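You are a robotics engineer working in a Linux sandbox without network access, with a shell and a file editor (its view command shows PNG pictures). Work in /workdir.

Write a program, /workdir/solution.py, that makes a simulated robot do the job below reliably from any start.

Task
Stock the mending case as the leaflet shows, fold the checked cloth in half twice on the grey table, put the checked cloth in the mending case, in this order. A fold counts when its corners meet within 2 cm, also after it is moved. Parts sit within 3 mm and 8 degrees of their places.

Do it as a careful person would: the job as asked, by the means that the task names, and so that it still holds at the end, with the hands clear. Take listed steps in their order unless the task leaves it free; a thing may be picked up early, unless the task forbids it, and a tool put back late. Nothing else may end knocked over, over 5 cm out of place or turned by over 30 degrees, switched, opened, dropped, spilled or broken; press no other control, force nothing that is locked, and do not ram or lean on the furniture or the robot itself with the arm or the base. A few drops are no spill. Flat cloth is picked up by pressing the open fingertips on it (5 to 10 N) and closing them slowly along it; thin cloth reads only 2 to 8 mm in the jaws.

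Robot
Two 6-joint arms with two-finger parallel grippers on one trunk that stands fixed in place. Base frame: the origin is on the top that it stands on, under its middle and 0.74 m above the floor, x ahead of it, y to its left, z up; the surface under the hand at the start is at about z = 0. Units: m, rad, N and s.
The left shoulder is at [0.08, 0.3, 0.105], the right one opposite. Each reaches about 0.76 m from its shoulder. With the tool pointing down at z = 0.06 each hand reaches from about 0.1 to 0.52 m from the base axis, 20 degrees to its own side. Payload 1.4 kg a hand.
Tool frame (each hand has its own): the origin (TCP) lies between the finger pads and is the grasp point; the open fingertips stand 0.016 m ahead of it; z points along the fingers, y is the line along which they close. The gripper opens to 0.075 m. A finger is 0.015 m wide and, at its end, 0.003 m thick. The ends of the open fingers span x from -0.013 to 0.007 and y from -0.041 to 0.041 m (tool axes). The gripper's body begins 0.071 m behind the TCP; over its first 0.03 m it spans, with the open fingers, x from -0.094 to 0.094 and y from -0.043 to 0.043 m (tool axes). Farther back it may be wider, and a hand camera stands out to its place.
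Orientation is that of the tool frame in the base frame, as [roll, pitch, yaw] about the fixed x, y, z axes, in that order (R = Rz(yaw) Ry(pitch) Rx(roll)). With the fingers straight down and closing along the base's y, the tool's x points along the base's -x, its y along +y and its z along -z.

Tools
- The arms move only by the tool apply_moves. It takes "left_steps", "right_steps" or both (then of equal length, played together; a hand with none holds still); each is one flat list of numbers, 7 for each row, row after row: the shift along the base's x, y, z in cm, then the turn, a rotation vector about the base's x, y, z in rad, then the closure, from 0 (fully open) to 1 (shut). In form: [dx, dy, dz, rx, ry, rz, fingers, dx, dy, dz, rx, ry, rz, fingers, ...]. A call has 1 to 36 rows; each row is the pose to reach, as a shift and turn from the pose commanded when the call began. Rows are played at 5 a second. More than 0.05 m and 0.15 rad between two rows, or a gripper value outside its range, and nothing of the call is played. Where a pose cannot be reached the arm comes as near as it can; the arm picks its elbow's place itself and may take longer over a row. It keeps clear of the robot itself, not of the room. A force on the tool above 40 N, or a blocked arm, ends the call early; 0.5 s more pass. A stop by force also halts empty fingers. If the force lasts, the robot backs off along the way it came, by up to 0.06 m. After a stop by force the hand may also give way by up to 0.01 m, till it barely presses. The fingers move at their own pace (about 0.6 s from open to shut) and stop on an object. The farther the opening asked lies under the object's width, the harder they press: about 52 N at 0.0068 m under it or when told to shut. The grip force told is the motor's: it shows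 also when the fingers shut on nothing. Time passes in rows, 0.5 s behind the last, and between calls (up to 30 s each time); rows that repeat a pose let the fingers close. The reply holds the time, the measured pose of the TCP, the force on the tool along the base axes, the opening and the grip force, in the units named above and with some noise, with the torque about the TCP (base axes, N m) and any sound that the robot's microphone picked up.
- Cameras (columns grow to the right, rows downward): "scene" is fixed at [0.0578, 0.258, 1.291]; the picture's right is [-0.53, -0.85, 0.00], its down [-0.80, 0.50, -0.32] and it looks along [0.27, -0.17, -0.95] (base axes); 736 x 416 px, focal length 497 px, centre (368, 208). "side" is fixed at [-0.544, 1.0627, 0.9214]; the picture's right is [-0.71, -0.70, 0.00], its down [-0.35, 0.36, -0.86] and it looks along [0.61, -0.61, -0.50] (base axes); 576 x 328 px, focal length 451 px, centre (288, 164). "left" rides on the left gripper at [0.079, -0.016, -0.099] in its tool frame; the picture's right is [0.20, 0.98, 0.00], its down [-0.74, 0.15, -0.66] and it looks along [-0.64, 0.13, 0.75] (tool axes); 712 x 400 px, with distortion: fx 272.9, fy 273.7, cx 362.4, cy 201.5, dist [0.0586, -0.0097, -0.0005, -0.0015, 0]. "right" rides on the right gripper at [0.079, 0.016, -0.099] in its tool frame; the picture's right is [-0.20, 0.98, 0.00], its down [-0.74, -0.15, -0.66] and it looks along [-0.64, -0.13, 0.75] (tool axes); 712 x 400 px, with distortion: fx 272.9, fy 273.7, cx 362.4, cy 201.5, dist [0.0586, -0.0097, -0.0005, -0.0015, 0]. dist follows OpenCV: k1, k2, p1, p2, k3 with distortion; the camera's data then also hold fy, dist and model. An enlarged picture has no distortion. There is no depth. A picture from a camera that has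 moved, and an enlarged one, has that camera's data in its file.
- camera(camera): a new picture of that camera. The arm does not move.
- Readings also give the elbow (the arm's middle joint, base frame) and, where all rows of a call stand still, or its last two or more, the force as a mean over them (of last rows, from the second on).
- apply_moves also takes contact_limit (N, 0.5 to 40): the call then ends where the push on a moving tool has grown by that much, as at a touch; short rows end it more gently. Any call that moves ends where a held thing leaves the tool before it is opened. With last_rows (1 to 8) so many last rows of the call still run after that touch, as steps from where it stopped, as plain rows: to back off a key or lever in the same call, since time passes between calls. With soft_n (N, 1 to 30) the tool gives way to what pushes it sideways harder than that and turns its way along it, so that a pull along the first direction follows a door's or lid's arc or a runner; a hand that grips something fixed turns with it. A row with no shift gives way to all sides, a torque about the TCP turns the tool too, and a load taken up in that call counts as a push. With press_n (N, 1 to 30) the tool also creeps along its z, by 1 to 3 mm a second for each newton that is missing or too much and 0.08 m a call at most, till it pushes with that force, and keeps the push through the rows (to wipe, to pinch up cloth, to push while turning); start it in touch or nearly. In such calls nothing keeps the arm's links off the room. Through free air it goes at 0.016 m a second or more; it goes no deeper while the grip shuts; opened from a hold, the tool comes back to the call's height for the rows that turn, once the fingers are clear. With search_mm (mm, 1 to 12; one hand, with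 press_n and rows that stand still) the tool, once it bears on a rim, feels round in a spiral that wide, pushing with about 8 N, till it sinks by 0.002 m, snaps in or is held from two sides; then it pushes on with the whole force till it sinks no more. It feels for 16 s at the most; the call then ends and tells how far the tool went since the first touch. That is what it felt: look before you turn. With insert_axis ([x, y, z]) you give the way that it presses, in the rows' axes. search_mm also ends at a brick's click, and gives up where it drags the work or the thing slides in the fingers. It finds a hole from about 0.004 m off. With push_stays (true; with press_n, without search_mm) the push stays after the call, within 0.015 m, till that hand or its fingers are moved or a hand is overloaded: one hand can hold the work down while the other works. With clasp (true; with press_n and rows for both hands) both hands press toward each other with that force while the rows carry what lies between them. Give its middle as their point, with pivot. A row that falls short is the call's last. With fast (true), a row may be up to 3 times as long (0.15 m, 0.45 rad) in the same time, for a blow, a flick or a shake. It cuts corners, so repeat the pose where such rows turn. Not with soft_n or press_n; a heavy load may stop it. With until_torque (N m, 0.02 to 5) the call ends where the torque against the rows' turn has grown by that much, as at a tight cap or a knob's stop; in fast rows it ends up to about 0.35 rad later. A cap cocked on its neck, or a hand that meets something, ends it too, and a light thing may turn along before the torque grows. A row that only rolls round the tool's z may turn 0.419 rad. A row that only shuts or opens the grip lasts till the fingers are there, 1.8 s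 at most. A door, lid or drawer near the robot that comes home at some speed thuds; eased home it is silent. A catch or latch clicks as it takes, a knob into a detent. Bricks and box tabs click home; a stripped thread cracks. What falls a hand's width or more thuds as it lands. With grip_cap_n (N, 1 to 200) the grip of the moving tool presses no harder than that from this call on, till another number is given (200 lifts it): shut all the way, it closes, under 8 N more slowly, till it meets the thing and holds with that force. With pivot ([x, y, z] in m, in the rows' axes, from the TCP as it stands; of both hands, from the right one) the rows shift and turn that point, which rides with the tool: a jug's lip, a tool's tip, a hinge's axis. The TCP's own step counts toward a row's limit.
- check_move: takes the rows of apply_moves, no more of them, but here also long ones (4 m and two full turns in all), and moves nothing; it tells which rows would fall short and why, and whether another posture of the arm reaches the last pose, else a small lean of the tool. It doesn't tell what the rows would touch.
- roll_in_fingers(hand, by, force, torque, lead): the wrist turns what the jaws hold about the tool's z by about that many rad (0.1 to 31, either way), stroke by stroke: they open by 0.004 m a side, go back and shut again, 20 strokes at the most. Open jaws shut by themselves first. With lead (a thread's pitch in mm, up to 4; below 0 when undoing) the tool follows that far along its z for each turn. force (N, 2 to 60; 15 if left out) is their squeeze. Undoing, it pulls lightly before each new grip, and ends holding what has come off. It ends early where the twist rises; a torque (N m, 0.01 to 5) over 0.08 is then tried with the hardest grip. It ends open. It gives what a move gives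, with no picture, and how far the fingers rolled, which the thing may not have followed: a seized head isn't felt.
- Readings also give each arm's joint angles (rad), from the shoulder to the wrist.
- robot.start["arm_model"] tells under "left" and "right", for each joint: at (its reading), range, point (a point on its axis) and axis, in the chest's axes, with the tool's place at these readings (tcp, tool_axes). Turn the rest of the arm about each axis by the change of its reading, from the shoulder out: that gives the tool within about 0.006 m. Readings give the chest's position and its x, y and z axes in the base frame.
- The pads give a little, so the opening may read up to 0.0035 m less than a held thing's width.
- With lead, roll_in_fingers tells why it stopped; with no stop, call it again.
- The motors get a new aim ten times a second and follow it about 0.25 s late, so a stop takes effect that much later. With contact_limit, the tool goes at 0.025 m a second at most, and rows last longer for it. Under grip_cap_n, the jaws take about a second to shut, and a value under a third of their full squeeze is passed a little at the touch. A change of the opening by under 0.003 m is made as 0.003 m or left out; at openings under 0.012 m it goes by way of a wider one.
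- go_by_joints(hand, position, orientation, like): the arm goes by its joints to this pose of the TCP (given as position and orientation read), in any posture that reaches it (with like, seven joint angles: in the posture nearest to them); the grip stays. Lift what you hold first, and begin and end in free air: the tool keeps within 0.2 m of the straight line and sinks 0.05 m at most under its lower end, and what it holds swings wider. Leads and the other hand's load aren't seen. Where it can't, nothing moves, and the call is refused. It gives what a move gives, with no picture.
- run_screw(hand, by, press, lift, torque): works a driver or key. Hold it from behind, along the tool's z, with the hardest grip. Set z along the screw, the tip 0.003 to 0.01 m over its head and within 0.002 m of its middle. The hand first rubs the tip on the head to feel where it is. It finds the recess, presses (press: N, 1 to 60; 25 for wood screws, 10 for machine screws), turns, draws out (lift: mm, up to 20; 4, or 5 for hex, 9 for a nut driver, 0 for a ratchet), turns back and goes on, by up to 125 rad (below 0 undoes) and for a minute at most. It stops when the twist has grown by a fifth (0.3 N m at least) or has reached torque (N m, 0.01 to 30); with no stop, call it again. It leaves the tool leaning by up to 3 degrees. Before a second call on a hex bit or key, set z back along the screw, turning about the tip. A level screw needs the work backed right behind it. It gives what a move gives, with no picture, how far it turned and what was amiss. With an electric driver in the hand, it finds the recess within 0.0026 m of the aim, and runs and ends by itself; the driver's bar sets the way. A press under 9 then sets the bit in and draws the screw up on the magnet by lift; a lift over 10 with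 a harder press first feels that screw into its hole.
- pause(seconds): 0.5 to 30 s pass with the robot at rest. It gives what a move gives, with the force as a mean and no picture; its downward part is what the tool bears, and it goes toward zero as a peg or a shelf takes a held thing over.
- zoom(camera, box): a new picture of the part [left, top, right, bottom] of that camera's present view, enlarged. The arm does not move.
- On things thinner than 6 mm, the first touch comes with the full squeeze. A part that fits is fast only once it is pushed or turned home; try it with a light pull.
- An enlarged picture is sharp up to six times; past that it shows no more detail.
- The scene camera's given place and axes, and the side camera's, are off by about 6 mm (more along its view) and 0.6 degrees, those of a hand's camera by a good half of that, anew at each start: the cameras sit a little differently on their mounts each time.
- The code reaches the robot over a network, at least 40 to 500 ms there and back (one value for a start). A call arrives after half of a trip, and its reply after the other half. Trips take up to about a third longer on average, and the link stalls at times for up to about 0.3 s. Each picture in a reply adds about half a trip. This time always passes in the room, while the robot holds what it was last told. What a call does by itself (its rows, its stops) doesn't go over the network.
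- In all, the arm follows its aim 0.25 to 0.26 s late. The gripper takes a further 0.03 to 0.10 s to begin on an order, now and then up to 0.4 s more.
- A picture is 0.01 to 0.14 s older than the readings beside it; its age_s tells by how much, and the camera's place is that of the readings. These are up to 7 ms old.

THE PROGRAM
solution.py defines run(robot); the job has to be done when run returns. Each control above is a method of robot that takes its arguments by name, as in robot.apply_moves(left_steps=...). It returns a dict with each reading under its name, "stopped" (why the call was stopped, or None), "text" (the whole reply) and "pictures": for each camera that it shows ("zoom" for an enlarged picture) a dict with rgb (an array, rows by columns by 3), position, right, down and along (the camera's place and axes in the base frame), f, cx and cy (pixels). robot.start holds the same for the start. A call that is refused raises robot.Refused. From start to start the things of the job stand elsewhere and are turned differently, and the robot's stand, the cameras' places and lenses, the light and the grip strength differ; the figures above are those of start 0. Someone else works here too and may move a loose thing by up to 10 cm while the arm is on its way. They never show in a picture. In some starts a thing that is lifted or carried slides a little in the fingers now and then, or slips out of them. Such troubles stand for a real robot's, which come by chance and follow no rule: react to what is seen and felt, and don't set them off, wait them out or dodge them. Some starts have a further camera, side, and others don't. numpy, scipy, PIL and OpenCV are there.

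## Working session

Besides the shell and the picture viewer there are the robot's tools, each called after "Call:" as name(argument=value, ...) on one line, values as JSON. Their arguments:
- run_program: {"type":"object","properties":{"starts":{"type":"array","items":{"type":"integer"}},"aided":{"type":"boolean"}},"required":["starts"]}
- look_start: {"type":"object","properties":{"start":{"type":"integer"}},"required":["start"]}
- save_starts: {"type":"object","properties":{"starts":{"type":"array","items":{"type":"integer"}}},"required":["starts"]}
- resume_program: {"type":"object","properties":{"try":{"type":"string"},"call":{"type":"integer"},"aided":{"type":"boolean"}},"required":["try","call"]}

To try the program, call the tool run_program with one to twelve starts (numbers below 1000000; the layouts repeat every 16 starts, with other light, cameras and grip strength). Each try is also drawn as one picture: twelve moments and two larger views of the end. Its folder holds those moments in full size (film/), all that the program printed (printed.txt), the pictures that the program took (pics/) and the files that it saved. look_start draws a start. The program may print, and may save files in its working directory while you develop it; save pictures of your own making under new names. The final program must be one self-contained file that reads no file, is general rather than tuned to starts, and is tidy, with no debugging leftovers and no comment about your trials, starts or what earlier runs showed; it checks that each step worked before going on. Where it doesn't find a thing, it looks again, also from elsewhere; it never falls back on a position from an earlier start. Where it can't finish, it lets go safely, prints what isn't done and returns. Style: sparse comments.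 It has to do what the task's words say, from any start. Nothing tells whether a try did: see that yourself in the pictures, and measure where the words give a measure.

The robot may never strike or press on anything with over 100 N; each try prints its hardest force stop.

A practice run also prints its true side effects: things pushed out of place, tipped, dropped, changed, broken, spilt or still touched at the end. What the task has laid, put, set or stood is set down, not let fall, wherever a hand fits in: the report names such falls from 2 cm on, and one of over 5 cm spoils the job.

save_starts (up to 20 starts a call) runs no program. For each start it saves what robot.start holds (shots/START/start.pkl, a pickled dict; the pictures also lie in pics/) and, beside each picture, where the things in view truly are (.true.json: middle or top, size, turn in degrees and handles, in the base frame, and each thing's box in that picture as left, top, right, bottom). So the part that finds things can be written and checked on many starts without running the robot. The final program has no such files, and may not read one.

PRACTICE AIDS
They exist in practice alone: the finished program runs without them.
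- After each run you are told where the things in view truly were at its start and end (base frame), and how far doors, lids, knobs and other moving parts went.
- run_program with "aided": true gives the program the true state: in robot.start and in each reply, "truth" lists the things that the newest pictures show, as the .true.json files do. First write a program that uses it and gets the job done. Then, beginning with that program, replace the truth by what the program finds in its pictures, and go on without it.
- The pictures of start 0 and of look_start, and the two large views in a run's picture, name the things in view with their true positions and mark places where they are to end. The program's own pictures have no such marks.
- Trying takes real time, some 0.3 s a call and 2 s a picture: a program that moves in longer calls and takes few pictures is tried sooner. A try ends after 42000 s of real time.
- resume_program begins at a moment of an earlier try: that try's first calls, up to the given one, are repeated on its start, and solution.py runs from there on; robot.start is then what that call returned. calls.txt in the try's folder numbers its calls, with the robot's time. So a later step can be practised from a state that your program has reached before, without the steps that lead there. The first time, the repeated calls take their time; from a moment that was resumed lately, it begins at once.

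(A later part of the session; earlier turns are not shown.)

Call:
run_program(starts=[32,33,34,35,36,37,38,39,40,41,42,43], aided=true)

```text
start 32: the program ran to its end; ended at 1096 s after 691 calls; force stops 0; side effects: none; picture: runs/142_start32/film.png
truly, at the start (base frame, m): cotton spool middle [0.608, -0.289, 0.017], turned -85.0 degrees; cotton spool middle [0.57, -0.341, 0.017], turned -99.0 degrees; cotton spool middle [0.171, -0.197, 0.017], turned 55.0 degrees; cotton spool middle [0.337, -0.315, 0.017], turned 88.0 degrees; cotton spool middle [0.617, -0.213, 0.017], turned -111.0 degrees; pin pot middle [0.293, -0.381, 0.013], turned 149.0 degrees; thimble middle [0.333, -0.47, 0.011], turned -112.0 degrees; needle tube middle [0.398, -0.299, 0.031], turned 33.0 degrees; tape measure middle [0.475, -0.467, 0.008], turned -158.0 degrees; checked cloth middle [0.386, 0.232, 0.001], its own corners [[0.227, 0.417, 0.002], [0.205, 0.084, 0.001], [0.536, 0.055, 0.001], [0.559, 0.388, 0.001]], 100% lying open; grey table top [0.348, 0.08, 0.0], turned -90.0 degrees; mending case top [0.441, -0.142, 0.005], turned -90.0 degrees; mending case middle [0.398, -0.142, 0.017], turned -90.0 degrees; mending kit leaflet middle [0.647, 0.203, 0.143], turned -90.0 degrees
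truly, at the end (base frame, m): cotton spool middle [0.261, -0.051, 0.028], turned -15.0 degrees; cotton spool middle [0.261, -0.097, 0.028], turned -22.0 degrees; cotton spool middle [0.261, -0.141, 0.028], turned 67.0 degrees; cotton spool middle [0.262, -0.186, 0.028], turned 91.0 degrees; cotton spool middle [0.262, -0.231, 0.028], turned -136.0 degrees; pin pot middle [0.302, -0.158, 0.018], turned 174.0 degrees; thimble middle [0.302, -0.052, 0.022], turned -79.0 degrees; needle tube middle [0.303, -0.099, 0.036], turned 72.0 degrees; tape measure middle [0.302, -0.226, 0.013], turned -137.0 degrees; checked cloth middle [0.459, -0.139, 0.009], its own corners [[0.39, -0.057, 0.014], [0.389, -0.052, 0.006], [0.394, -0.046, 0.006], [0.402, -0.044, 0.014]], 27% lying open; grey table top [0.348, 0.08, 0.0], turned -90.0 degrees; mending case top [0.441, -0.142, 0.005], turned -90.0 degrees
Done.

start 33: the program ran to its end; ended at 1015 s after 645 calls; force stops 0; side effects: none; picture: runs/142_start33/film.png
truly, at the start (base frame, m): cotton spool middle [0.13, -0.549, 0.017], turned 121.0 degrees; cotton spool middle [0.202, -0.575, 0.017], turned -163.0 degrees; cotton spool middle [0.37, -0.457, 0.017], turned -91.0 degrees; cotton spool middle [0.022, -0.419, 0.017], turned 75.0 degrees; cotton spool middle [0.473, -0.537, 0.017], turned 107.0 degrees; pin pot middle [0.28, -0.479, 0.013], turned 41.0 degrees; thimble middle [0.557, -0.437, 0.011], turned 62.0 degrees; needle tube middle [0.431, -0.588, 0.031], turned 64.0 degrees; tape measure middle [0.617, -0.387, 0.008], turned 70.0 degrees; checked cloth middle [0.334, 0.078, 0.001], its own corners [[0.124, 0.201, 0.002], [0.21, -0.121, 0.001], [0.533, -0.041, 0.001],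 [0.446, 0.281, 0.001]], 100% lying open; grey table top [0.298, -0.07, 0.0], turned -90.0 degrees; mending case top [0.391, -0.292, 0.005], turned -90.0 degrees; mending case middle [0.348, -0.292, 0.017], turned -90.0 degrees; mending kit leaflet middle [0.614, 0.014, 0.143], turned -91.0 degrees
truly, at the end (base frame, m): cotton spool middle [0.211, -0.202, 0.028], turned -83.0 degrees; cotton spool middle [0.211, -0.247, 0.028], turned -36.0 degrees; cotton spool middle [0.212, -0.292, 0.028], turned -84.0 degrees; cotton spool middle [0.211, -0.337, 0.028], turned -169.0 degrees; cotton spool middle [0.211, -0.382, 0.028], turned 152.0 degrees; pin pot middle [0.253, -0.307, 0.018], turned 77.0 degrees; thimble middle [0.254, -0.202, 0.022], turned 90.0 degrees; needle tube middle [0.253, -0.25, 0.036], turned 104.0 degrees; tape measure middle [0.253, -0.377, 0.013], turned 102.0 degrees; checked cloth middle [0.398, -0.294, 0.01], its own corners [[0.327, -0.212, 0.017], [0.316, -0.221, 0.006], [0.321, -0.214, 0.006], [0.32, -0.215, 0.015]], 26% lying open; grey table top [0.298, -0.07, 0.0], turned -90.0 degrees; mending case top [0.391, -0.292, 0.005], turned -90.0 degrees; mending kit leaflet middle [0.614, 0.014, 0.143], turned -91.0 degrees
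Done.

start 34: the program ran to its end; ended at 1026 s after 666 calls; force stops 0; side effects: none; picture: runs/142_start34/film.png
truly, at the start (base frame, m): cotton spool middle [0.306, -0.59, 0.017], turned 42.0 degrees; cotton spool middle [0.118, -0.582, 0.017], turned -128.0 degrees; cotton spool middle [0.396, -0.587, 0.017], turned -150.0 degrees; cotton spool middle [-0.015, -0.398, 0.017], turned 23.0 degrees; cotton spool middle [0.114, -0.524, 0.017], turned 66.0 degrees; pin pot middle [0.403, -0.642, 0.013], turned 72.0 degrees; thimble middle [0.24, -0.616, 0.011], turned 137.0 degrees; needle tube middle [0.537, -0.478, 0.031], turned -17.0 degrees; tape measure middle [0.127, -0.659, 0.008], turned 171.0 degrees; checked cloth middle [0.277, -0.04, 0.001], its own corners [[0.059, 0.07, 0.002], [0.166, -0.246, 0.001], [0.483, -0.146, 0.001], [0.377, 0.17, 0.001]], 100% lying open; grey table top [0.298, -0.17, 0.0], turned -90.0 degrees; mending case top [0.391, -0.392, 0.005], turned -90.0 degrees; mending case middle [0.348, -0.392, 0.017], turned -90.0 degrees; mending kit leaflet middle [0.613, -0.023, 0.143], turned -88.0 degrees
truly, at the end (base frame, m): cotton spool middle [0.211, -0.302, 0.028], turned 170.0 degrees; cotton spool middle [0.211, -0.347, 0.028], turned -136.0 degrees; cotton spool middle [0.211, -0.392, 0.028], turned -153.0 degrees; cotton spool middle [0.212, -0.437, 0.028], turned 41.0 degrees; cotton spool middle [0.211, -0.481, 0.028], turned 125.0 degrees; pin pot middle [0.253, -0.408, 0.018], turned 142.0 degrees; thimble middle [0.254, -0.302, 0.022], turned -159.0 degrees; needle tube middle [0.253, -0.35, 0.036], turned -26.0 degrees; tape measure middle [0.253, -0.476, 0.013], turned 71.0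 degrees; checked cloth middle [0.395, -0.395, 0.011], its own corners [[0.323, -0.306, 0.024], [0.317, -0.322, 0.006], [0.321, -0.32, 0.007], [0.319, -0.317, 0.016]], 25% lying open; grey table top [0.298, -0.17, 0.0], turned -90.0 degrees; mending case top [0.391, -0.392, 0.005], turned -90.0 degrees; mending kit leaflet middle [0.613, -0.023, 0.143], turned -88.0 degrees; mending case middle [0.348, -0.392, 0.017], turned -90.0 degrees
Done.

start 35: the program ran to its end; ended at 1015 s after 658 calls; force stops 0; side effects: none; picture: runs/142_start35/film.png
truly, at the start (base frame, m): cotton spool middle [0.429, -0.584, 0.017], turned 102.0 degrees; cotton spool middle [0.557, -0.492, 0.017], turned -61.0 degrees; cotton spool middle [0.473, -0.566, 0.017], turned -85.0 degrees; cotton spool middle [-0.007, -0.446, 0.017], turned 120.0 degrees; cotton spool middle [0.31, -0.71, 0.017], turned 102.0 degrees; pin pot middle [0.603, -0.441, 0.013], turned -161.0 degrees; thimble middle [0.214, -0.69, 0.011], turned 23.0 degrees; needle tube middle [0.584, -0.56, 0.031], turned -131.0 degrees; tape measure middle [0.243, -0.606, 0.008], turned 13.0 degrees; checked cloth middle [0.323, -0.017, 0.001], its own corners [[0.105, 0.092, 0.002], [0.213, -0.224, 0.001], [0.529, -0.122, 0.001], [0.421, 0.194, 0.001]], 100% lying open; grey table top [0.298, -0.17, 0.0], turned -90.0 degrees; mending case top [0.391, -0.392, 0.005], turned -90.0 degrees; mending kit leaflet middle [0.614, 0.011, 0.143], turned -91.0 degrees; mending case middle [0.348, -0.392, 0.017], turned -90.0 degrees
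truly, at the end (base frame, m): cotton spool middle [0.211, -0.302, 0.028], turned -141.0 degrees; cotton spool middle [0.211, -0.347, 0.028], turned -121.0 degrees; cotton spool middle [0.211, -0.392, 0.028], turned -176.0 degrees; cotton spool middle [0.211, -0.437, 0.028], turned 166.0 degrees; cotton spool middle [0.211, -0.482, 0.028], turned 47.0 degrees; pin pot middle [0.252, -0.408, 0.018], turned -131.0 degrees; thimble middle [0.253, -0.303, 0.022], turned 30.0 degrees; needle tube middle [0.253, -0.35, 0.036], turned -141.0 degrees; tape measure middle [0.252, -0.476, 0.013], turned -133.0 degrees; checked cloth middle [0.402, -0.401, 0.009], its own corners [[0.331, -0.328, 0.014], [0.324, -0.319, 0.006], [0.324, -0.316, 0.008], [0.322, -0.33, 0.019]], 28% lying open; grey table top [0.298, -0.17, 0.0], turned -90.0 degrees; mending case top [0.391, -0.392, 0.005], turned -90.0 degrees; mending case middle [0.348, -0.392, 0.017], turned -90.0 degrees
Done.

start 36: the program ran to its end; ended at 954 s after 684 calls; force stops 0; side effects: none; picture: runs/142_start36/film.png
truly, at the start (base frame, m): cotton spool middle [0.238, -0.55, 0.017], turned -22.0 degrees; cotton spool middle [0.297, -0.564, 0.017], turned -26.0 degrees; cotton spool middle [0.179, -0.671, 0.017], turned -90.0 degrees; cotton spool middle [0.074, -0.525, 0.017], turned -172.0 degrees; cotton spool middle [0.421, -0.557, 0.017], turned 168.0 degrees; pin pot middle [0.36, -0.617, 0.013], turned -133.0 degrees; thimble middle [0.366, -0.712, 0.011], turned -142.0 degrees; needle tube middle [0.007, -0.447, 0.031], turned -57.0 degrees; tape measure middle [0.113, -0.59, 0.008], turned 7.0 degrees; checked cloth middle [0.284, -0.082, 0.001], its own corners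 [[0.092, 0.068, 0.002], [0.136, -0.263, 0.001], [0.466, -0.226, 0.001], [0.423, 0.105, 0.001]], 100% lying open; grey table top [0.298, -0.17, 0.0], turned -90.0 degrees; mending case top [0.391, -0.392, 0.005], turned -90.0 degrees; mending case middle [0.348, -0.392, 0.017], turned -90.0 degrees; mending kit leaflet middle [0.611, -0.083, 0.143], turned -89.0 degrees
truly, at the end (base frame, m): cotton spool middle [0.211, -0.302, 0.028], turned 103.0 degrees; cotton spool middle [0.211, -0.347, 0.028], turned 88.0 degrees; cotton spool middle [0.211, -0.392, 0.028], turned -65.0 degrees; cotton spool middle [0.211, -0.437, 0.028], turned -180.0 degrees; cotton spool middle [0.211, -0.482, 0.028], turned -116.0 degrees; pin pot middle [0.252, -0.408, 0.018], turned -92.0 degrees; thimble middle [0.254, -0.302, 0.022], turned -112.0 degrees; needle tube middle [0.253, -0.35, 0.036], turned 56.0 degrees; tape measure middle [0.252, -0.476, 0.013], turned -71.0 degrees; checked cloth middle [0.397, -0.395, 0.01], its own corners [[0.319, -0.315, 0.022], [0.322, -0.311, 0.006], [0.329, -0.303, 0.006], [0.325, -0.317, 0.016]], 27% lying open; grey table top [0.298, -0.17, 0.0], turned -90.0 degrees; mending case top [0.391, -0.392, 0.005], turned -90.0 degrees; mending kit leaflet middle [0.611, -0.083, 0.143], turned -89.0 degrees; mending case middle [0.348, -0.392, 0.017], turned -90.0 degrees
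Done.

start 37: the program ran to its end; ended at 1006 s after 746 calls; force stops 0; side effects: none; picture: runs/142_start37/film.png
truly, at the start (base frame, m): cotton spool middle [0.391, -0.34, 0.017], turned 119.0 degrees; cotton spool middle [0.42, -0.41, 0.017], turned 96.0 degrees; cotton spool middle [0.271, -0.38, 0.017], turned 52.0 degrees; cotton spool middle [0.318, -0.478, 0.017], turned -21.0 degrees; cotton spool middle [0.153, -0.262, 0.017], turned 86.0 degrees; pin pot middle [0.335, -0.321, 0.013], turned 126.0 degrees; thimble middle [0.583, -0.333, 0.011], turned 71.0 degrees; needle tube middle [0.445, -0.316, 0.031], turned 153.0 degrees; tape measure middle [0.223, -0.44, 0.008], turned 131.0 degrees; checked cloth middle [0.365, 0.21, 0.001], its own corners [[0.146, 0.317, 0.002], [0.257, 0.003, 0.001], [0.572, 0.107, 0.001], [0.461, 0.422, 0.001]], 100% lying open; grey table top [0.348, 0.08, 0.0], turned -90.0 degrees; mending case top [0.441, -0.142, 0.005], turned -90.0 degrees; mending case middle [0.398, -0.142, 0.017], turned -90.0 degrees; mending kit leaflet middle [0.662, 0.301, 0.143], turned -94.0 degrees
truly, at the end (base frame, m): cotton spool middle [0.261, -0.052, 0.028], turned -153.0 degrees; cotton spool middle [0.26, -0.097, 0.028], turned -179.0 degrees; cotton spool middle [0.261, -0.141, 0.028], turned 67.0 degrees; cotton spool middle [0.261, -0.187, 0.028], turned -48.0 degrees; cotton spool middle [0.261, -0.232, 0.028], turned 118.0 degrees; pin pot middle [0.303, -0.157, 0.018], turned 147.0 degrees; thimble middle [0.303, -0.051, 0.022], turned 109.0 degrees; needle tube middle [0.303, -0.1, 0.036], turned -164.0 degrees; tape measure middle [0.301, -0.226, 0.013], turned 179.0 degrees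; checked cloth middle [0.436, 0.151, 0.004], its own corners [[0.358, 0.224, 0.007], [0.353, 0.225, 0.001], [0.356, 0.23, 0.001], [0.355, 0.231, 0.006]], 27% lying open; grey table top [0.348, 0.08, 0.0], turned -90.0 degrees; mending case top [0.441, -0.142, 0.005], turned -90.0 degrees; mending case middle [0.398, -0.142, 0.017], turned -90.0 degrees; mending kit leaflet middle [0.662, 0.301, 0.143], turned -94.0 degrees
Not done: put the cloth in the case (the robot refused apply_moves: row 4 steps farther than a row can; nothing moved)

start 38: the program ran to its end; ended at 889 s after 653 calls; force stops 0; side effects: none; picture: runs/142_start38/film.png
truly, at the start (base frame, m): cotton spool middle [0.381, -0.362, 0.017], turned -148.0 degrees; cotton spool middle [0.199, -0.219, 0.017], turned 176.0 degrees; cotton spool middle [0.358, -0.48, 0.017], turned -150.0 degrees; cotton spool middle [0.137, -0.377, 0.017], turned 28.0 degrees; cotton spool middle [0.444, -0.449, 0.017], turned 179.0 degrees; pin pot middle [0.237, -0.303, 0.013], turned 19.0 degrees; thimble middle [0.129, -0.243, 0.011], turned -41.0 degrees; needle tube middle [0.496, -0.3, 0.031], turned -67.0 degrees; tape measure middle [0.555, -0.318, 0.008], turned -37.0 degrees; checked cloth middle [0.4, 0.235, 0.001], its own corners [[0.222, 0.401, 0.002], [0.237, 0.067, 0.001], [0.569, 0.076, 0.001], [0.554, 0.409, 0.001]], 100% lying open; grey table top [0.348, 0.08, 0.0], turned -90.0 degrees; mending case top [0.441, -0.142, 0.005], turned -90.0 degrees; mending case middle [0.398, -0.142, 0.017], turned -90.0 degrees; mending kit leaflet middle [0.666, 0.253, 0.143], turned -89.0 degrees
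truly, at the end (base frame, m): cotton spool middle [0.261, -0.052, 0.028], turned -51.0 degrees; cotton spool middle [0.261, -0.097, 0.028], turned -120.0 degrees; cotton spool middle [0.261, -0.142, 0.028], turned -164.0 degrees; cotton spool middle [0.261, -0.187, 0.028], turned 40.0 degrees; cotton spool middle [0.261, -0.232, 0.028], turned -139.0 degrees; pin pot middle [0.301, -0.158, 0.018], turned 50.0 degrees; thimble middle [0.303, -0.051, 0.022], turned 99.0 degrees; needle tube middle [0.303, -0.1, 0.036], turned -27.0 degrees; tape measure middle [0.301, -0.226, 0.013], turned -34.0 degrees; checked cloth middle [0.459, -0.153, 0.009], its own corners [[0.398, -0.079, 0.028], [0.384, -0.071, 0.006], [0.387, -0.065, 0.007], [0.391, -0.068, 0.021]], 27% lying open; grey table top [0.348, 0.08, 0.0], turned -90.0 degrees; mending case top [0.441, -0.142, 0.005], turned -90.0 degrees; mending kit leaflet middle [0.666, 0.253, 0.143], turned -89.0 degrees
Done.

start 39: the program ran to its end; ended at 906 s after 644 calls; force stops 0; side effects: none; picture: runs/142_start39/film.png
truly, at the start (base frame, m): cotton spool middle [0.441, -0.6, 0.017], turned -95.0 degrees; cotton spool middle [0.147, -0.521, 0.017], turned 120.0 degrees; cotton spool middle [0.236, -0.677, 0.017], turned 146.0 degrees; cotton spool middle [0.244, -0.601, 0.017], turned -98.0 degrees; cotton spool middle [0.414, -0.747, 0.017], turned 89.0 degrees; pin pot middle [0.501, -0.676, 0.013], turned -132.0 degrees; thimble middle [0.056, -0.623, 0.011], turned -115.0 degrees; needle tube middle [0.384, -0.668, 0.031], turned -120.0 degrees; tape measure middle [0.061, -0.472, 0.008], turned 27.0 degrees; checked cloth middle [0.305, -0.073, 0.001], its own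 corners [[0.126, 0.091, 0.002], [0.143, -0.242, 0.001], [0.476, -0.231, 0.001], [0.458, 0.102, 0.001]], 100% lying open; grey table top [0.298, -0.17, 0.0], turned -90.0 degrees; mending case top [0.391, -0.392, 0.005], turned -90.0 degrees; mending case middle [0.348, -0.392, 0.017], turned -90.0 degrees; mending kit leaflet middle [0.61, -0.077, 0.143], turned -88.0 degrees
truly, at the end (base frame, m): cotton spool middle [0.212, -0.302, 0.028], turned -134.0 degrees; cotton spool middle [0.211, -0.347, 0.028], turned -97.0 degrees; cotton spool middle [0.211, -0.392, 0.028], turned 155.0 degrees; cotton spool middle [0.211, -0.437, 0.028], turned -128.0 degrees; pin pot middle [0.252, -0.407, 0.018], turned -81.0 degrees; thimble middle [0.253, -0.302, 0.022], turned -25.0 degrees; needle tube middle [0.253, -0.35, 0.036], turned -104.0 degrees; tape measure middle [0.253, -0.476, 0.013], turned -18.0 degrees; checked cloth middle [0.407, -0.404, 0.01], its own corners [[0.351, -0.309, 0.018], [0.343, -0.318, 0.006], [0.349, -0.307, 0.006], [0.349, -0.31, 0.017]], 26% lying open; grey table top [0.298, -0.17, 0.0], turned -90.0 degrees; mending case top [0.391, -0.392, 0.005], turned -90.0 degrees; mending case middle [0.348, -0.392, 0.017], turned -90.0 degrees
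Done.

start 40: the program ran to its end; ended at 1075 s after 735 calls; force stops 0; side effects: none; picture: runs/142_start40/film.png
truly, at the start (base frame, m): cotton spool middle [0.224, -0.436, 0.017], turned 161.0 degrees; cotton spool middle [0.141, -0.548, 0.017], turned 29.0 degrees; cotton spool middle [0.245, -0.538, 0.017], turned 99.0 degrees; cotton spool middle [0.599, -0.375, 0.017], turned 159.0 degrees; cotton spool middle [0.349, -0.529, 0.017], turned -36.0 degrees; pin pot middle [0.399, -0.422, 0.013], turned 82.0 degrees; thimble middle [0.494, -0.403, 0.011], turned -43.0 degrees; needle tube middle [0.197, -0.478, 0.031], turned 24.0 degrees; tape measure middle [0.031, -0.447, 0.008], turned 172.0 degrees; checked cloth middle [0.335, 0.129, 0.001], its own corners [[0.145, 0.28, 0.002], [0.186, -0.051, 0.001], [0.516, -0.016, 0.001], [0.475, 0.315, 0.001]], 100% lying open; grey table top [0.298, -0.02, 0.0], turned -90.0 degrees; mending case top [0.391, -0.242, 0.005], turned -90.0 degrees; mending kit leaflet middle [0.611, 0.156, 0.143], turned -86.0 degrees; mending case middle [0.348, -0.242, 0.017], turned -90.0 degrees
truly, at the end (base frame, m): cotton spool middle [0.211, -0.152, 0.028], turned -75.0 degrees; cotton spool middle [0.211, -0.197, 0.028], turned 103.0 degrees; cotton spool middle [0.211, -0.242, 0.028], turned 132.0 degrees; cotton spool middle [0.212, -0.287, 0.028], turned 92.0 degrees; cotton spool middle [0.211, -0.332, 0.028], turned 37.0 degrees; pin pot middle [0.252, -0.258, 0.018], turned 176.0 degrees; thimble middle [0.253, -0.151, 0.022], turned 16.0 degrees; needle tube middle [0.253, -0.199, 0.036], turned 109.0 degrees; tape measure middle [0.251, -0.325, 0.013], turned -71.0 degrees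; checked cloth middle [0.395, -0.24, 0.011], its own corners [[0.318, -0.164, 0.022], [0.32, -0.161, 0.006], [0.324, -0.157, 0.007], [0.317, -0.168, 0.021]], 26% lying open; grey table top [0.298, -0.02, 0.0], turned -90.0 degrees; mending case top [0.391, -0.242, 0.005], turned -90.0 degrees; mending kit leaflet middle [0.611, 0.156, 0.143], turned -86.0 degrees; mending case middle [0.348, -0.242, 0.017], turned -90.0 degrees
Done.

start 41: the program ran to its end; ended at 852 s after 634 calls; force stops 0; side effects: none; picture: runs/142_start41/film.png
truly, at the start (base frame, m): cotton spool middle [0.367, -0.557, 0.017], turned -92.0 degrees; cotton spool middle [0.422, -0.606, 0.017], turned 103.0 degrees; cotton spool middle [0.454, -0.67, 0.017], turned 170.0 degrees; cotton spool middle [0.14, -0.508, 0.017], turned 2.0 degrees; cotton spool middle [0.188, -0.489, 0.017], turned 12.0 degrees; pin pot middle [0.661, -0.443, 0.013], turned 84.0 degrees; thimble middle [0.395, -0.515, 0.011], turned 91.0 degrees; needle tube middle [0.45, -0.559, 0.031], turned -173.0 degrees; tape measure middle [0.298, -0.525, 0.008], turned -175.0 degrees; checked cloth middle [0.336, 0.042, 0.001], its own corners [[0.105, 0.118, 0.002], [0.256, -0.179, 0.001], [0.555, -0.034, 0.001], [0.404, 0.264, 0.001]], 100% lying open; grey table top [0.348, -0.12, 0.0], turned -90.0 degrees; mending case top [0.441, -0.342, 0.005], turned -90.0 degrees; mending kit leaflet middle [0.66, 0.069, 0.143], turned -92.0 degrees; mending case middle [0.398, -0.342, 0.017], turned -90.0 degrees
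truly, at the end (base frame, m): cotton spool middle [0.262, -0.252, 0.028], turned -43.0 degrees; cotton spool middle [0.262, -0.297, 0.028], turned 138.0 degrees; cotton spool middle [0.261, -0.342, 0.028], turned 179.0 degrees; cotton spool middle [0.261, -0.386, 0.028], turned 69.0 degrees; cotton spool middle [0.261, -0.432, 0.028], turned 30.0 degrees; pin pot middle [0.303, -0.358, 0.018], turned 107.0 degrees; thimble middle [0.304, -0.252, 0.022], turned 79.0 degrees; needle tube middle [0.304, -0.3, 0.036], turned -140.0 degrees; tape measure middle [0.303, -0.425, 0.013], turned -137.0 degrees; checked cloth middle [0.452, -0.34, 0.011], its own corners [[0.383, -0.258, 0.016], [0.377, -0.258, 0.006], [0.376, -0.255, 0.007], [0.391, -0.25, 0.013]], 26% lying open; grey table top [0.348, -0.12, 0.0], turned -90.0 degrees; mending case top [0.441, -0.342, 0.005], turned -90.0 degrees; mending kit leaflet middle [0.66, 0.069, 0.143], turned -92.0 degrees; mending case middle [0.398, -0.342, 0.017], turned -90.0 degrees
Done.

start 42: the program ran to its end; ended at 1339 s after 760 calls; force stops 0; side effects: none; picture: runs/142_start42/film.png
truly, at the start (base frame, m): cotton spool middle [0.123, -0.439, 0.017], turned -124.0 degrees; cotton spool middle [0.41, -0.429, 0.017], turned -116.0 degrees; cotton spool middle [0.235, -0.405, 0.017], turned 1.0 degrees; cotton spool middle [0.623, -0.323, 0.017], turned -165.0 degrees; cotton spool middle [0.309, -0.442, 0.017], turned -82.0 degrees; pin pot middle [0.337, -0.519, 0.013], turned -90.0 degrees; thimble middle [0.503, -0.441, 0.011], turned 87.0 degrees; needle tube middle [0.338, -0.589, 0.031], turned 54.0 degrees; tape measure middle [0.554, -0.508, 0.008], turned -115.0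 degrees; checked cloth middle [0.332, 0.099, 0.001], its own corners [[0.164, 0.275, 0.002], [0.159, -0.059, 0.001], [0.492, -0.07, 0.001], [0.496, 0.264, 0.001]], 100% lying open; grey table top [0.348, -0.02, 0.0], turned -90.0 degrees; mending case top [0.441, -0.242, 0.005], turned -90.0 degrees; mending kit leaflet middle [0.666, 0.09, 0.143], turned -88.0 degrees; mending case middle [0.398, -0.242, 0.017], turned -90.0 degrees
truly, at the end (base frame, m): cotton spool middle [0.261, -0.151, 0.028], turned 58.0 degrees; cotton spool middle [0.261, -0.196, 0.028], turned -27.0 degrees; cotton spool middle [0.261, -0.242, 0.028], turned 23.0 degrees; cotton spool middle [0.261, -0.287, 0.028], turned -102.0 degrees; cotton spool middle [0.261, -0.332, 0.028], turned -59.0 degrees; pin pot middle [0.302, -0.257, 0.018], turned -68.0 degrees; thimble middle [0.304, -0.152, 0.022], turned 138.0 degrees; needle tube middle [0.303, -0.2, 0.036], turned 52.0 degrees; tape measure middle [0.302, -0.325, 0.013], turned -86.0 degrees; checked cloth middle [0.459, -0.256, 0.01], its own corners [[0.378, -0.182, 0.02], [0.381, -0.177, 0.007], [0.383, -0.175, 0.007], [0.39, -0.179, 0.018]], 27% lying open; grey table top [0.348, -0.02, 0.0], turned -90.0 degrees; mending case top [0.441, -0.242, 0.005], turned -90.0 degrees
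Done.

start 43: the program ran to its end; ended at 1158 s after 650 calls; force stops 0; side effects: none; picture: runs/142_start43/film.png
truly, at the start (base frame, m): cotton spool middle [0.531, -0.618, 0.017], turned 7.0 degrees; cotton spool middle [0.054, -0.442, 0.017], turned -139.0 degrees; cotton spool middle [0.25, -0.578, 0.017], turned -179.0 degrees; cotton spool middle [0.106, -0.578, 0.017], turned 72.0 degrees; cotton spool middle [0.043, -0.569, 0.017], turned -162.0 degrees; pin pot middle [0.345, -0.66, 0.013], turned -10.0 degrees; thimble middle [0.105, -0.484, 0.011], turned 62.0 degrees; needle tube middle [0.322, -0.599, 0.031], turned 141.0 degrees; tape measure middle [0.41, -0.603, 0.008], turned 149.0 degrees; checked cloth middle [0.322, -0.073, 0.001], its own corners [[0.147, 0.096, 0.002], [0.156, -0.238, 0.001], [0.489, -0.235, 0.001], [0.479, 0.099, 0.001]], 100% lying open; grey table top [0.298, -0.17, 0.0], turned -90.0 degrees; mending case top [0.391, -0.392, 0.005], turned -90.0 degrees; mending case middle [0.348, -0.392, 0.017], turned -90.0 degrees; mending kit leaflet middle [0.611, -0.036, 0.143], turned -88.0 degrees
truly, at the end (base frame, m): cotton spool middle [0.211, -0.302, 0.028], turned -33.0 degrees; cotton spool middle [0.211, -0.347, 0.028], turned 53.0 degrees; cotton spool middle [0.211, -0.392, 0.028], turned -172.0 degrees; cotton spool middle [0.211, -0.437, 0.028], turned 65.0 degrees; cotton spool middle [0.212, -0.482, 0.028], turned -79.0 degrees; pin pot middle [0.253, -0.408, 0.018], turned 34.0 degrees; thimble middle [0.254, -0.302, 0.022], turned 155.0 degrees; needle tube middle [0.253, -0.35, 0.036], turned 176.0 degrees; tape measure middle [0.251, -0.475, 0.013], turned 107.0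 degrees; checked cloth middle [0.407, -0.408, 0.01], its own corners [[0.324, -0.327, 0.017], [0.334, -0.324, 0.007], [0.339, -0.321, 0.007], [0.332, -0.328, 0.012]], 27% lying open; grey table top [0.298, -0.17, 0.0], turned -90.0 degrees; mending case top [0.391, -0.392, 0.005], turned -90.0 degrees
Done.
```

```bash
cd /workdir; ./ls2 142 | cut -c1-170; cat > f4.py <<'E'
import sys,os,re,numpy as np
for r in sorted(os.listdir('runs')):
    if not re.match(sys.argv[1],r): continue
    o=[];first=last=None
    for l in open(f'runs/{r}/log.txt'):
        w=l.split()[2:]
        if w[:2]==['NOTE','roll']: o.append('r'+','.join(x if x=='False' else str(round(float(x))) for x in w[2:4]))
        if w[:1]==['cloth'] and '@' in l:
            m=re.search(r'@\S+ (.*) \| max (\d+)',l); last=f'[{m[1]}]M{m[2]}'; first=first or last
    print(r[:3],r[9:],*o,first,last)
E
python3 f4.py 142; grep -h -c TROUBLE runs/142*/log.txt | xargs; grep -H TROUBLE runs/142*/log.txt | cut -c14-250 | uniq -f3 | head -20
```

```text
142/32 TROUBLE teal it is no longer where it was g2.1/2.7 M13 M12 M13 g3.3/3.3 M22 M21 shuM21 g2.7 lifM20 laiM18 g2.7 M17
142/33 g2.6/2.6 M13 M13 g2.9/2.9 M19 M19 M19 shuM18 g3.8 lifM17 laiM18 g3.5 M19 M17
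142/34 TROUBLE pin pot it is no longer where it was g2.2/2.5 M13 M12 g2.5/3.4 M35 M32 shuM31 g4.5 lifM31 laiM29 g4.2 M25 M24
142/35 TROUBLE tape measure it is no longer where it was g2.3/2.0 M12 M13 g3.0/2.6 M20 M20 shuM20 g4.6 lifM20 laiM17 g4.3 M17
142/36 TROUBLE grey it is no longer where it was g2.8/2.7 M14 M15 g2.9/3.4 M16 M16 shuM16 g4.2 lifM16 laiM20 g4.1 M21 M22
142/37 TROUBLE pin pot it is no longer where it was g2.2/2.6 M12 M13 M12 g3.2/2.4 M8 M8 REFUSED apply_moves row 4 steps farther than a row can; nothing moved TROUBLE the 
142/38 g2.7/2.1 M11 M12 M12 g3.8/3.2 M25 M25 shuM25 g3.6 lifM26 laiM27 g3.6 M27
142/39 g2.9/2.6 M14 M14 g2.6/3.2 M14 M14 shuM13 g3.2 lifM12 laiM16 g3.2 M17
142/40 TROUBLE pin pot it is no longer where it was TROUBLE thimble stopped in row 7 (right hand): the held thing left the tool; the commanded pose is now the measured on
142/41 g2.0/2.0 M10 M10 g2.4/2.4 M12 M12 shuM12 g3.1 lifM13 laiM17 g3.1 M17 M17
142/42 TROUBLE tape measure it is not seen in the fingers TROUBLE thimble it is no longer where it was g2.7/2.7 M17 M17 M18 M18 g8.0/3.0 M13 M13 shuM13 g4.2 lifM14 laiM14
142/43 g2.5/2.8 M15 M15 g3.1/3.4 M12 M11 shuM12 g3.6 lifM12 laiM18 g3.4 M19
142 32 r-56,15 r-46,8 [3:-16,15,2 2:-10,8,-4 1:-4,6,-4]M22 [3:12,13,0 2:4,11,-8 1:-1,5,-8]M17
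142 33 r-54,19 r-36,9 [3:6,-10,-2 2:7,-7,-10 1:15,-7,-10]M19 [3:-7,-3,-2 2:-6,-2,-11 1:-11,-9,-11]M17
142 34 r-53,9 r-41,5 [3:20,-15,-8 2:22,-13,-17 1:27,-15,-17]M35 [3:-4,-11,-8 2:-2,-14,-17 1:-6,-16,-18]M24
142 35 r-51,23 r-40,17 [3:13,-14,7 2:-3,-16,-5 1:4,-13,-6]M20 [3:-9,-2,5 2:-7,12,-6 1:-7,9,-8]M17
142 36 r-62,16 r-54,12 [3:8,-2,-2 2:-5,2,-11 1:5,-4,-11]M16 [3:6,-2,-6 2:10,12,-16 1:3,4,-16]M22
142 37 r-58,False r-44,False [3:-7,-2,-2 2:-6,-1,-6 1:0,-4,-6]M8 [3:-3,7,-1 2:-2,6,-6 1:-5,1,-6]M8
142 38 r-55,11 r-40,8 [3:-2,-10,-13 2:-3,-10,-23 1:3,-11,-23]M25 [3:-7,11,-7 2:-11,14,-21 1:-14,8,-22]M27
142 39 r-53,13 r-39,9 [3:3,-2,0 2:0,0,-9 1:11,0,-9]M14 [3:-2,-1,-1 2:-2,2,-12 1:-8,-9,-12]M17
142 40 r-53,14 r-37,9 [3:13,-6,4 2:1,-12,-9 1:8,-12,-10]M18 [3:-1,-4,-1 2:6,7,-15 1:2,3,-16]M19
142 41 r-54,19 r-36,10 [3:-9,6,-3 2:0,4,-8 1:2,7,-9]M12 [3:8,8,-3 2:-7,3,-9 1:-6,0,-10]M17
142 42 r-55,16 r-44,8 [3:-3,7,0 2:-5,2,-11 1:-1,1,-12]M13 [3:12,3,-2 2:5,7,-13 1:3,5,-13]M15
142 43 r-52,14 r-38,7 [3:-1,1,-3 2:-6,7,-8 1:2,3,-8]M12 [3:8,-1,-5 2:15,6,-10 1:10,3,-10]M19
1 0 1 1 1 5 0 0 2 0 2 0
t32/log.txt:278 411s  TROUBLE teal it is no longer where it was
t34/log.txt:98 149s  TROUBLE pin pot it is no longer where it was
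t35/log.txt:140 218s  TROUBLE tape measure it is no longer where it was
t36/log.txt:399 514s  TROUBLE grey it is no longer where it was
t37/log.txt:94 124s  TROUBLE pin pot it is no longer where it was
t37/log.txt:686 926s  TROUBLE the robot refused apply_moves: row 4 steps farther than a row can; nothing moved [('persist', 2336), ('stow', 2310), ('draw_in', 2282), ('pinch_peak', 2266), ('follow', 1078), ('play', 1250), ('call', 1216)]
t37/log.txt:737 1001s  TROUBLE the robot refused apply_moves: row 4 steps farther than a row can; nothing moved [('persist', 2336), ('stow', 2310), ('draw_in', 2282), ('pinch_peak', 2266), ('follow', 1078), ('play', 1250), ('call', 1216)
t40/log.txt:101 159s  TROUBLE pin pot it is no longer where it was
t40/log.txt:198 285s  TROUBLE thimble stopped in row 7 (right hand): the held thing left the tool; the commanded pose is now the measured one
t42/log.txt:161 284s  TROUBLE tape measure it is not seen in the fingers
t42/log.txt:213 367s  TROUBLE thimble it is no longer where it was
```

```bash
cd /workdir && cat > t68.py <<'E'
from devlib import *
import re,os
rows=[]
for d in sorted(os.listdir('runs')):
    if not re.match(sys.argv[1],d): continue
    V=runviews(d); tcase=truecase(int(d.split('start')[1])%16)
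    cor=lambda m:apply(m['case']@inverse(tcase),[c for c in m['truth'] if 'own_corners' in c][0]['own_corners'])
    I=[i for i,m in enumerate(V) if m['camera']=='right' and 'track_lying_end' in m['who']][:1]+[i for i,m in enumerate(V) if m['camera']=='right' and 'dev_step' in m['who']]+[i for i,m in enumerate(V) if m['camera']=='right' and 'leave' in m['who']][1:2]
    ims=[]
    for i in I:
        m=V[i]; v=load(m); C=cor(m); uv=v.project(C); c=(uv[[0,3]].mean(0)); s=v.scale(C[0])*.1
        M=np.array([[220/s,0,95-c[0]*220/s],[0,220/s,110-c[1]*220/s]]); im=cv2.warpAffine(bgr(v),M,(220,170),flags=cv2.INTER_CUBIC); im=cv2.convertScaleAbs(im,alpha=1.5)
        for k,col in ((0,(0,0,255)),(3,(0,255,255)),(1,(0,255,0))): dots(im,M@np.r_[uv[k],1],col,2)
        cv2.putText(im,d[9:]+' z%.0f,%.0f'%(C[0,2]*1000,C[3,2]*1000),(3,12),0,.45,(0,255,255),1); ims.append(im)
    rows.append(np.hstack(ims))
if len(rows)%2: rows.append(0*rows[0])
cv2.imwrite('v/a.png',np.vstack([np.hstack(rows[i:i+2]) for i in range(0,len(rows),2)]))
E
python3 t68.py 142
```

```text
(no output)
```

View /workdir/v/a.png

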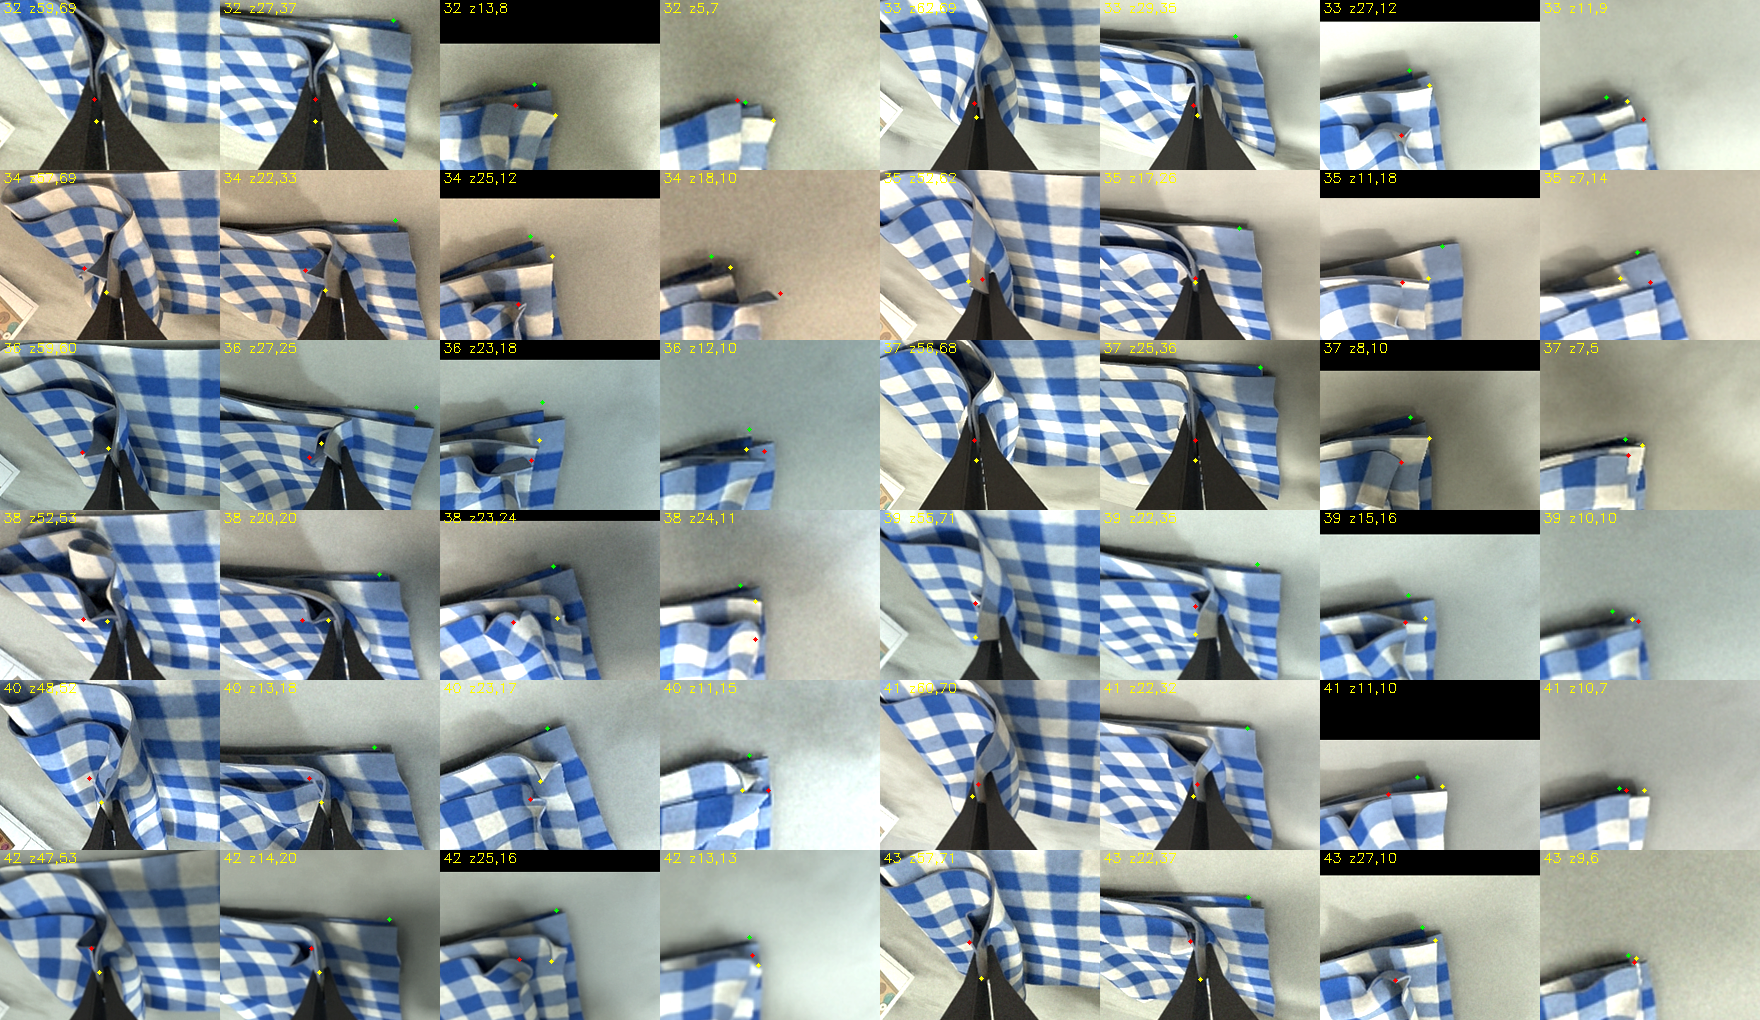

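```bash
cd /workdir && cat > f5.py <<'E'
import sys,os,re,numpy as np
R=[]
vec=lambda ws:np.array([[float(x) for x in w.split(',')] for w in ws if w!='|'])
for r in sorted(os.listdir('runs')):
    if not re.match(sys.argv[1],r) or not os.path.exists(f'runs/{r}/log.txt'): continue
    P=S=g=None
    for l in open(f'runs/{r}/log.txt'):
        w=l.split()[2:]
        if w[:2]==['now','pressed']: P=vec(w[2:])
        if w[:2]==['now','shut']: S=vec(w[2:])
        if w[:1]==['GAP'] and len(w)>2: g=w[2]
        if w[:1]==['cloth'] and '@' in l and P is not None and S is not None:
            m=re.search(r'@\S+ 3:(\S+) 2:(\S+) 1:(\S+) \| max (\d+)',l); d=vec(m.groups()[:3])
            if np.linalg.norm(P[0]-P[5])>80: break
            f=lambda v:','.join('%d'%x for x in v)
            R.append(((P[5]-P[0])[1],f"{r[:3]}/{r[9:]:3} in {f((P[5]-P[[0,3]])[:,1])} dp {f((P[[0,3]]-P[5])[:,0]+20)} g{g} shut0 {f((S[0]-S[5])[[0,2]])} 3 {f((S[3]-S[5])[[0,2]])} -> z {-d[2,2]:.0f},{d[0,2]-d[2,2]:.0f} sp {f(d[0,:2])} M{m[4]}")); break
for _,t in sorted(R): print(t)
E
python3 f5.py '10[3-9]|1[1-3][0-7]|14[12]'
```

```text
104/141 in 11,24 dp 20,31 g2.9 shut0 4,16 3 3,4 -> z 3,16 sp 0,-16 M30
105/157 in 20,24 dp 36,21 g3.2 shut0 5,-1 3 7,11 -> z 8,4 sp -2,-8 M17
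105/45  in 20,25 dp 37,24 g2.9 shut0 3,8 3 5,6 -> z 9,12 sp -8,6 M22
105/109 in 21,23 dp 37,24 g2.2 shut0 4,9 3 6,26 -> z 6,3 sp -8,5 M14
105/189 in 21,22 dp 35,23 g1.9 shut0 3,-2 3 3,-1 -> z 7,9 sp -1,9 M20
135/0   in 21,22 dp 38,25 g3.1 shut0 3,12 3 4,25 -> z 6,7 sp -26,-19 M32
105/141 in 22,26 dp 35,26 g2.5 shut0 11,8 3 3,24 -> z 10,7 sp -1,-5 M13
142/32  in 22,23 dp 38,25 g3.3 shut0 4,13 3 5,23 -> z 4,6 sp -16,15 M22
142/37  in 22,23 dp 36,24 g2.4 shut0 3,13 3 4,25 -> z 6,4 sp -7,-2 M8
103/77  in 23,26 dp 37,25 g3.2 shut0 3,13 3 1,18 -> z 4,3 sp 2,-3 M19
104/0   in 23,16 dp 37,25 g3.1 shut0 2,8 3 4,16 -> z 9,7 sp 0,4 M11
104/13  in 23,27 dp 32,31 g2.4 shut0 5,23 3 6,27 -> z 8,7 sp -6,-1 M11
135/6   in 23,28 dp 38,24 g3.2 shut0 6,5 3 12,12 -> z 8,8 sp 7,-4 M13
141/9   in 23,25 dp 36,23 g3.2 shut0 3,12 3 2,22 -> z 7,7 sp 9,-8 M12
103/61  in 24,23 dp 36,23 g3.3 shut0 3,14 3 1,18 -> z 5,3 sp -1,-12 M12
104/6   in 24,32 dp 38,24 g2.7 shut0 6,11 3 9,20 -> z 6,4 sp -5,-2 M15
105/173 in 24,29 dp 35,25 g2.9 shut0 8,11 3 8,15 -> z 12,10 sp -5,-5 M14
105/2   in 24,29 dp 30,15 g2.8 shut0 1,2 3 3,10 -> z 6,10 sp 27,-11 M29
135/9   in 24,27 dp 36,28 g2.6 shut0 3,12 3 4,23 -> z 8,6 sp -10,-4 M18
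141/61  in 24,22 dp 36,22 g3.0 shut0 4,9 3 4,25 -> z 9,10 sp -5,-2 M13
142/33  in 24,27 dp 40,27 g2.9 shut0 4,15 3 4,23 -> z 10,8 sp 6,-10 M19
142/38  in 24,24 dp 38,27 g3.2 shut0 7,2 3 5,7 -> z 23,10 sp -2,-10 M25
142/42  in 24,19 dp 36,23 g3.0 shut0 2,1 3 2,5 -> z 12,12 sp -3,7 M13
103/9   in 25,27 dp 37,28 g3.1 shut0 3,10 3 2,12 -> z 7,7 sp -1,-10 M13
104/125 in 25,28 dp 35,23 g3.3 shut0 4,8 3 8,16 -> z 7,7 sp 5,-3 M10
105/93  in 25,29 dp 33,20 g2.3 shut0 5,9 3 3,8 -> z 16,13 sp 4,2 M17
141/0   in 25,24 dp 36,26 g3.1 shut0 3,12 3 5,25 -> z 5,4 sp -6,-1 M9
141/13  in 25,26 dp 35,22 g2.4 shut0 3,12 3 5,23 -> z 3,6 sp -18,14 M23
142/40  in 25,28 dp 38,24 g3.2 shut0 7,0 3 6,5 -> z 10,14 sp 13,-6 M18
142/41  in 25,27 dp 37,27 g2.4 shut0 5,11 3 8,21 -> z 9,6 sp -9,6 M12
104/109 in 26,27 dp 38,27 g3.0 shut0 3,11 3 4,25 -> z 7,5 sp -15,2 M15
104/157 in 26,27 dp 36,22 g3.4 shut0 17,5 3 6,20 -> z 8,4 sp -8,-16 M23
104/93  in 26,29 dp 36,24 g3.4 shut0 16,5 3 6,20 -> z 12,4 sp 22,-23 M42
135/13  in 26,29 dp 34,23 g1.8 shut0 5,6 3 10,18 -> z 8,8 sp -3,-2 M9
135/45  in 26,24 dp 37,23 g2.7 shut0 3,10 3 3,18 -> z 2,0 sp -4,3 M18
141/29  in 26,32 dp 33,20 g3.2 shut0 6,4 3 14,-3 -> z 9,21 sp 23,-3 M34
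141/45  in 26,27 dp 36,22 g3.4 shut0 7,7 3 6,20 -> z 6,7 sp 7,-4 M15
142/34  in 26,30 dp 34,22 g3.4 shut0 14,5 3 6,20 -> z 17,9 sp 20,-15 M35
142/39  in 26,30 dp 35,22 g3.2 shut0 11,7 3 13,16 -> z 9,9 sp 3,-2 M14
103/29  in 27,28 dp 35,22 g2.1 shut0 3,10 3 4,18 -> z 7,6 sp -5,-2 M12
103/45  in 27,29 dp 37,26 g3.4 shut0 16,5 3 6,22 -> z 10,6 sp 1,-6 M15
141/2   in 27,27 dp 33,21 g2.5 shut0 1,10 3 3,22 -> z 6,5 sp -5,-3 M9
142/36  in 27,30 dp 34,19 g3.4 shut0 14,-3 3 11,9 -> z 11,9 sp 8,-2 M16
142/43  in 27,27 dp 37,22 g3.4 shut0 7,7 3 6,22 -> z 8,5 sp -1,1 M12
103/2   in 28,30 dp 32,20 g3.1 shut0 8,6 3 5,17 -> z 8,6 sp 3,0 M13
142/35  in 28,31 dp 34,22 g2.6 shut0 4,6 3 10,15 -> z 6,13 sp 13,-14 M20
135/2   in 29,31 dp 32,19 g3.4 shut0 13,-4 3 9,16 -> z 9,8 sp 3,0 M12
```

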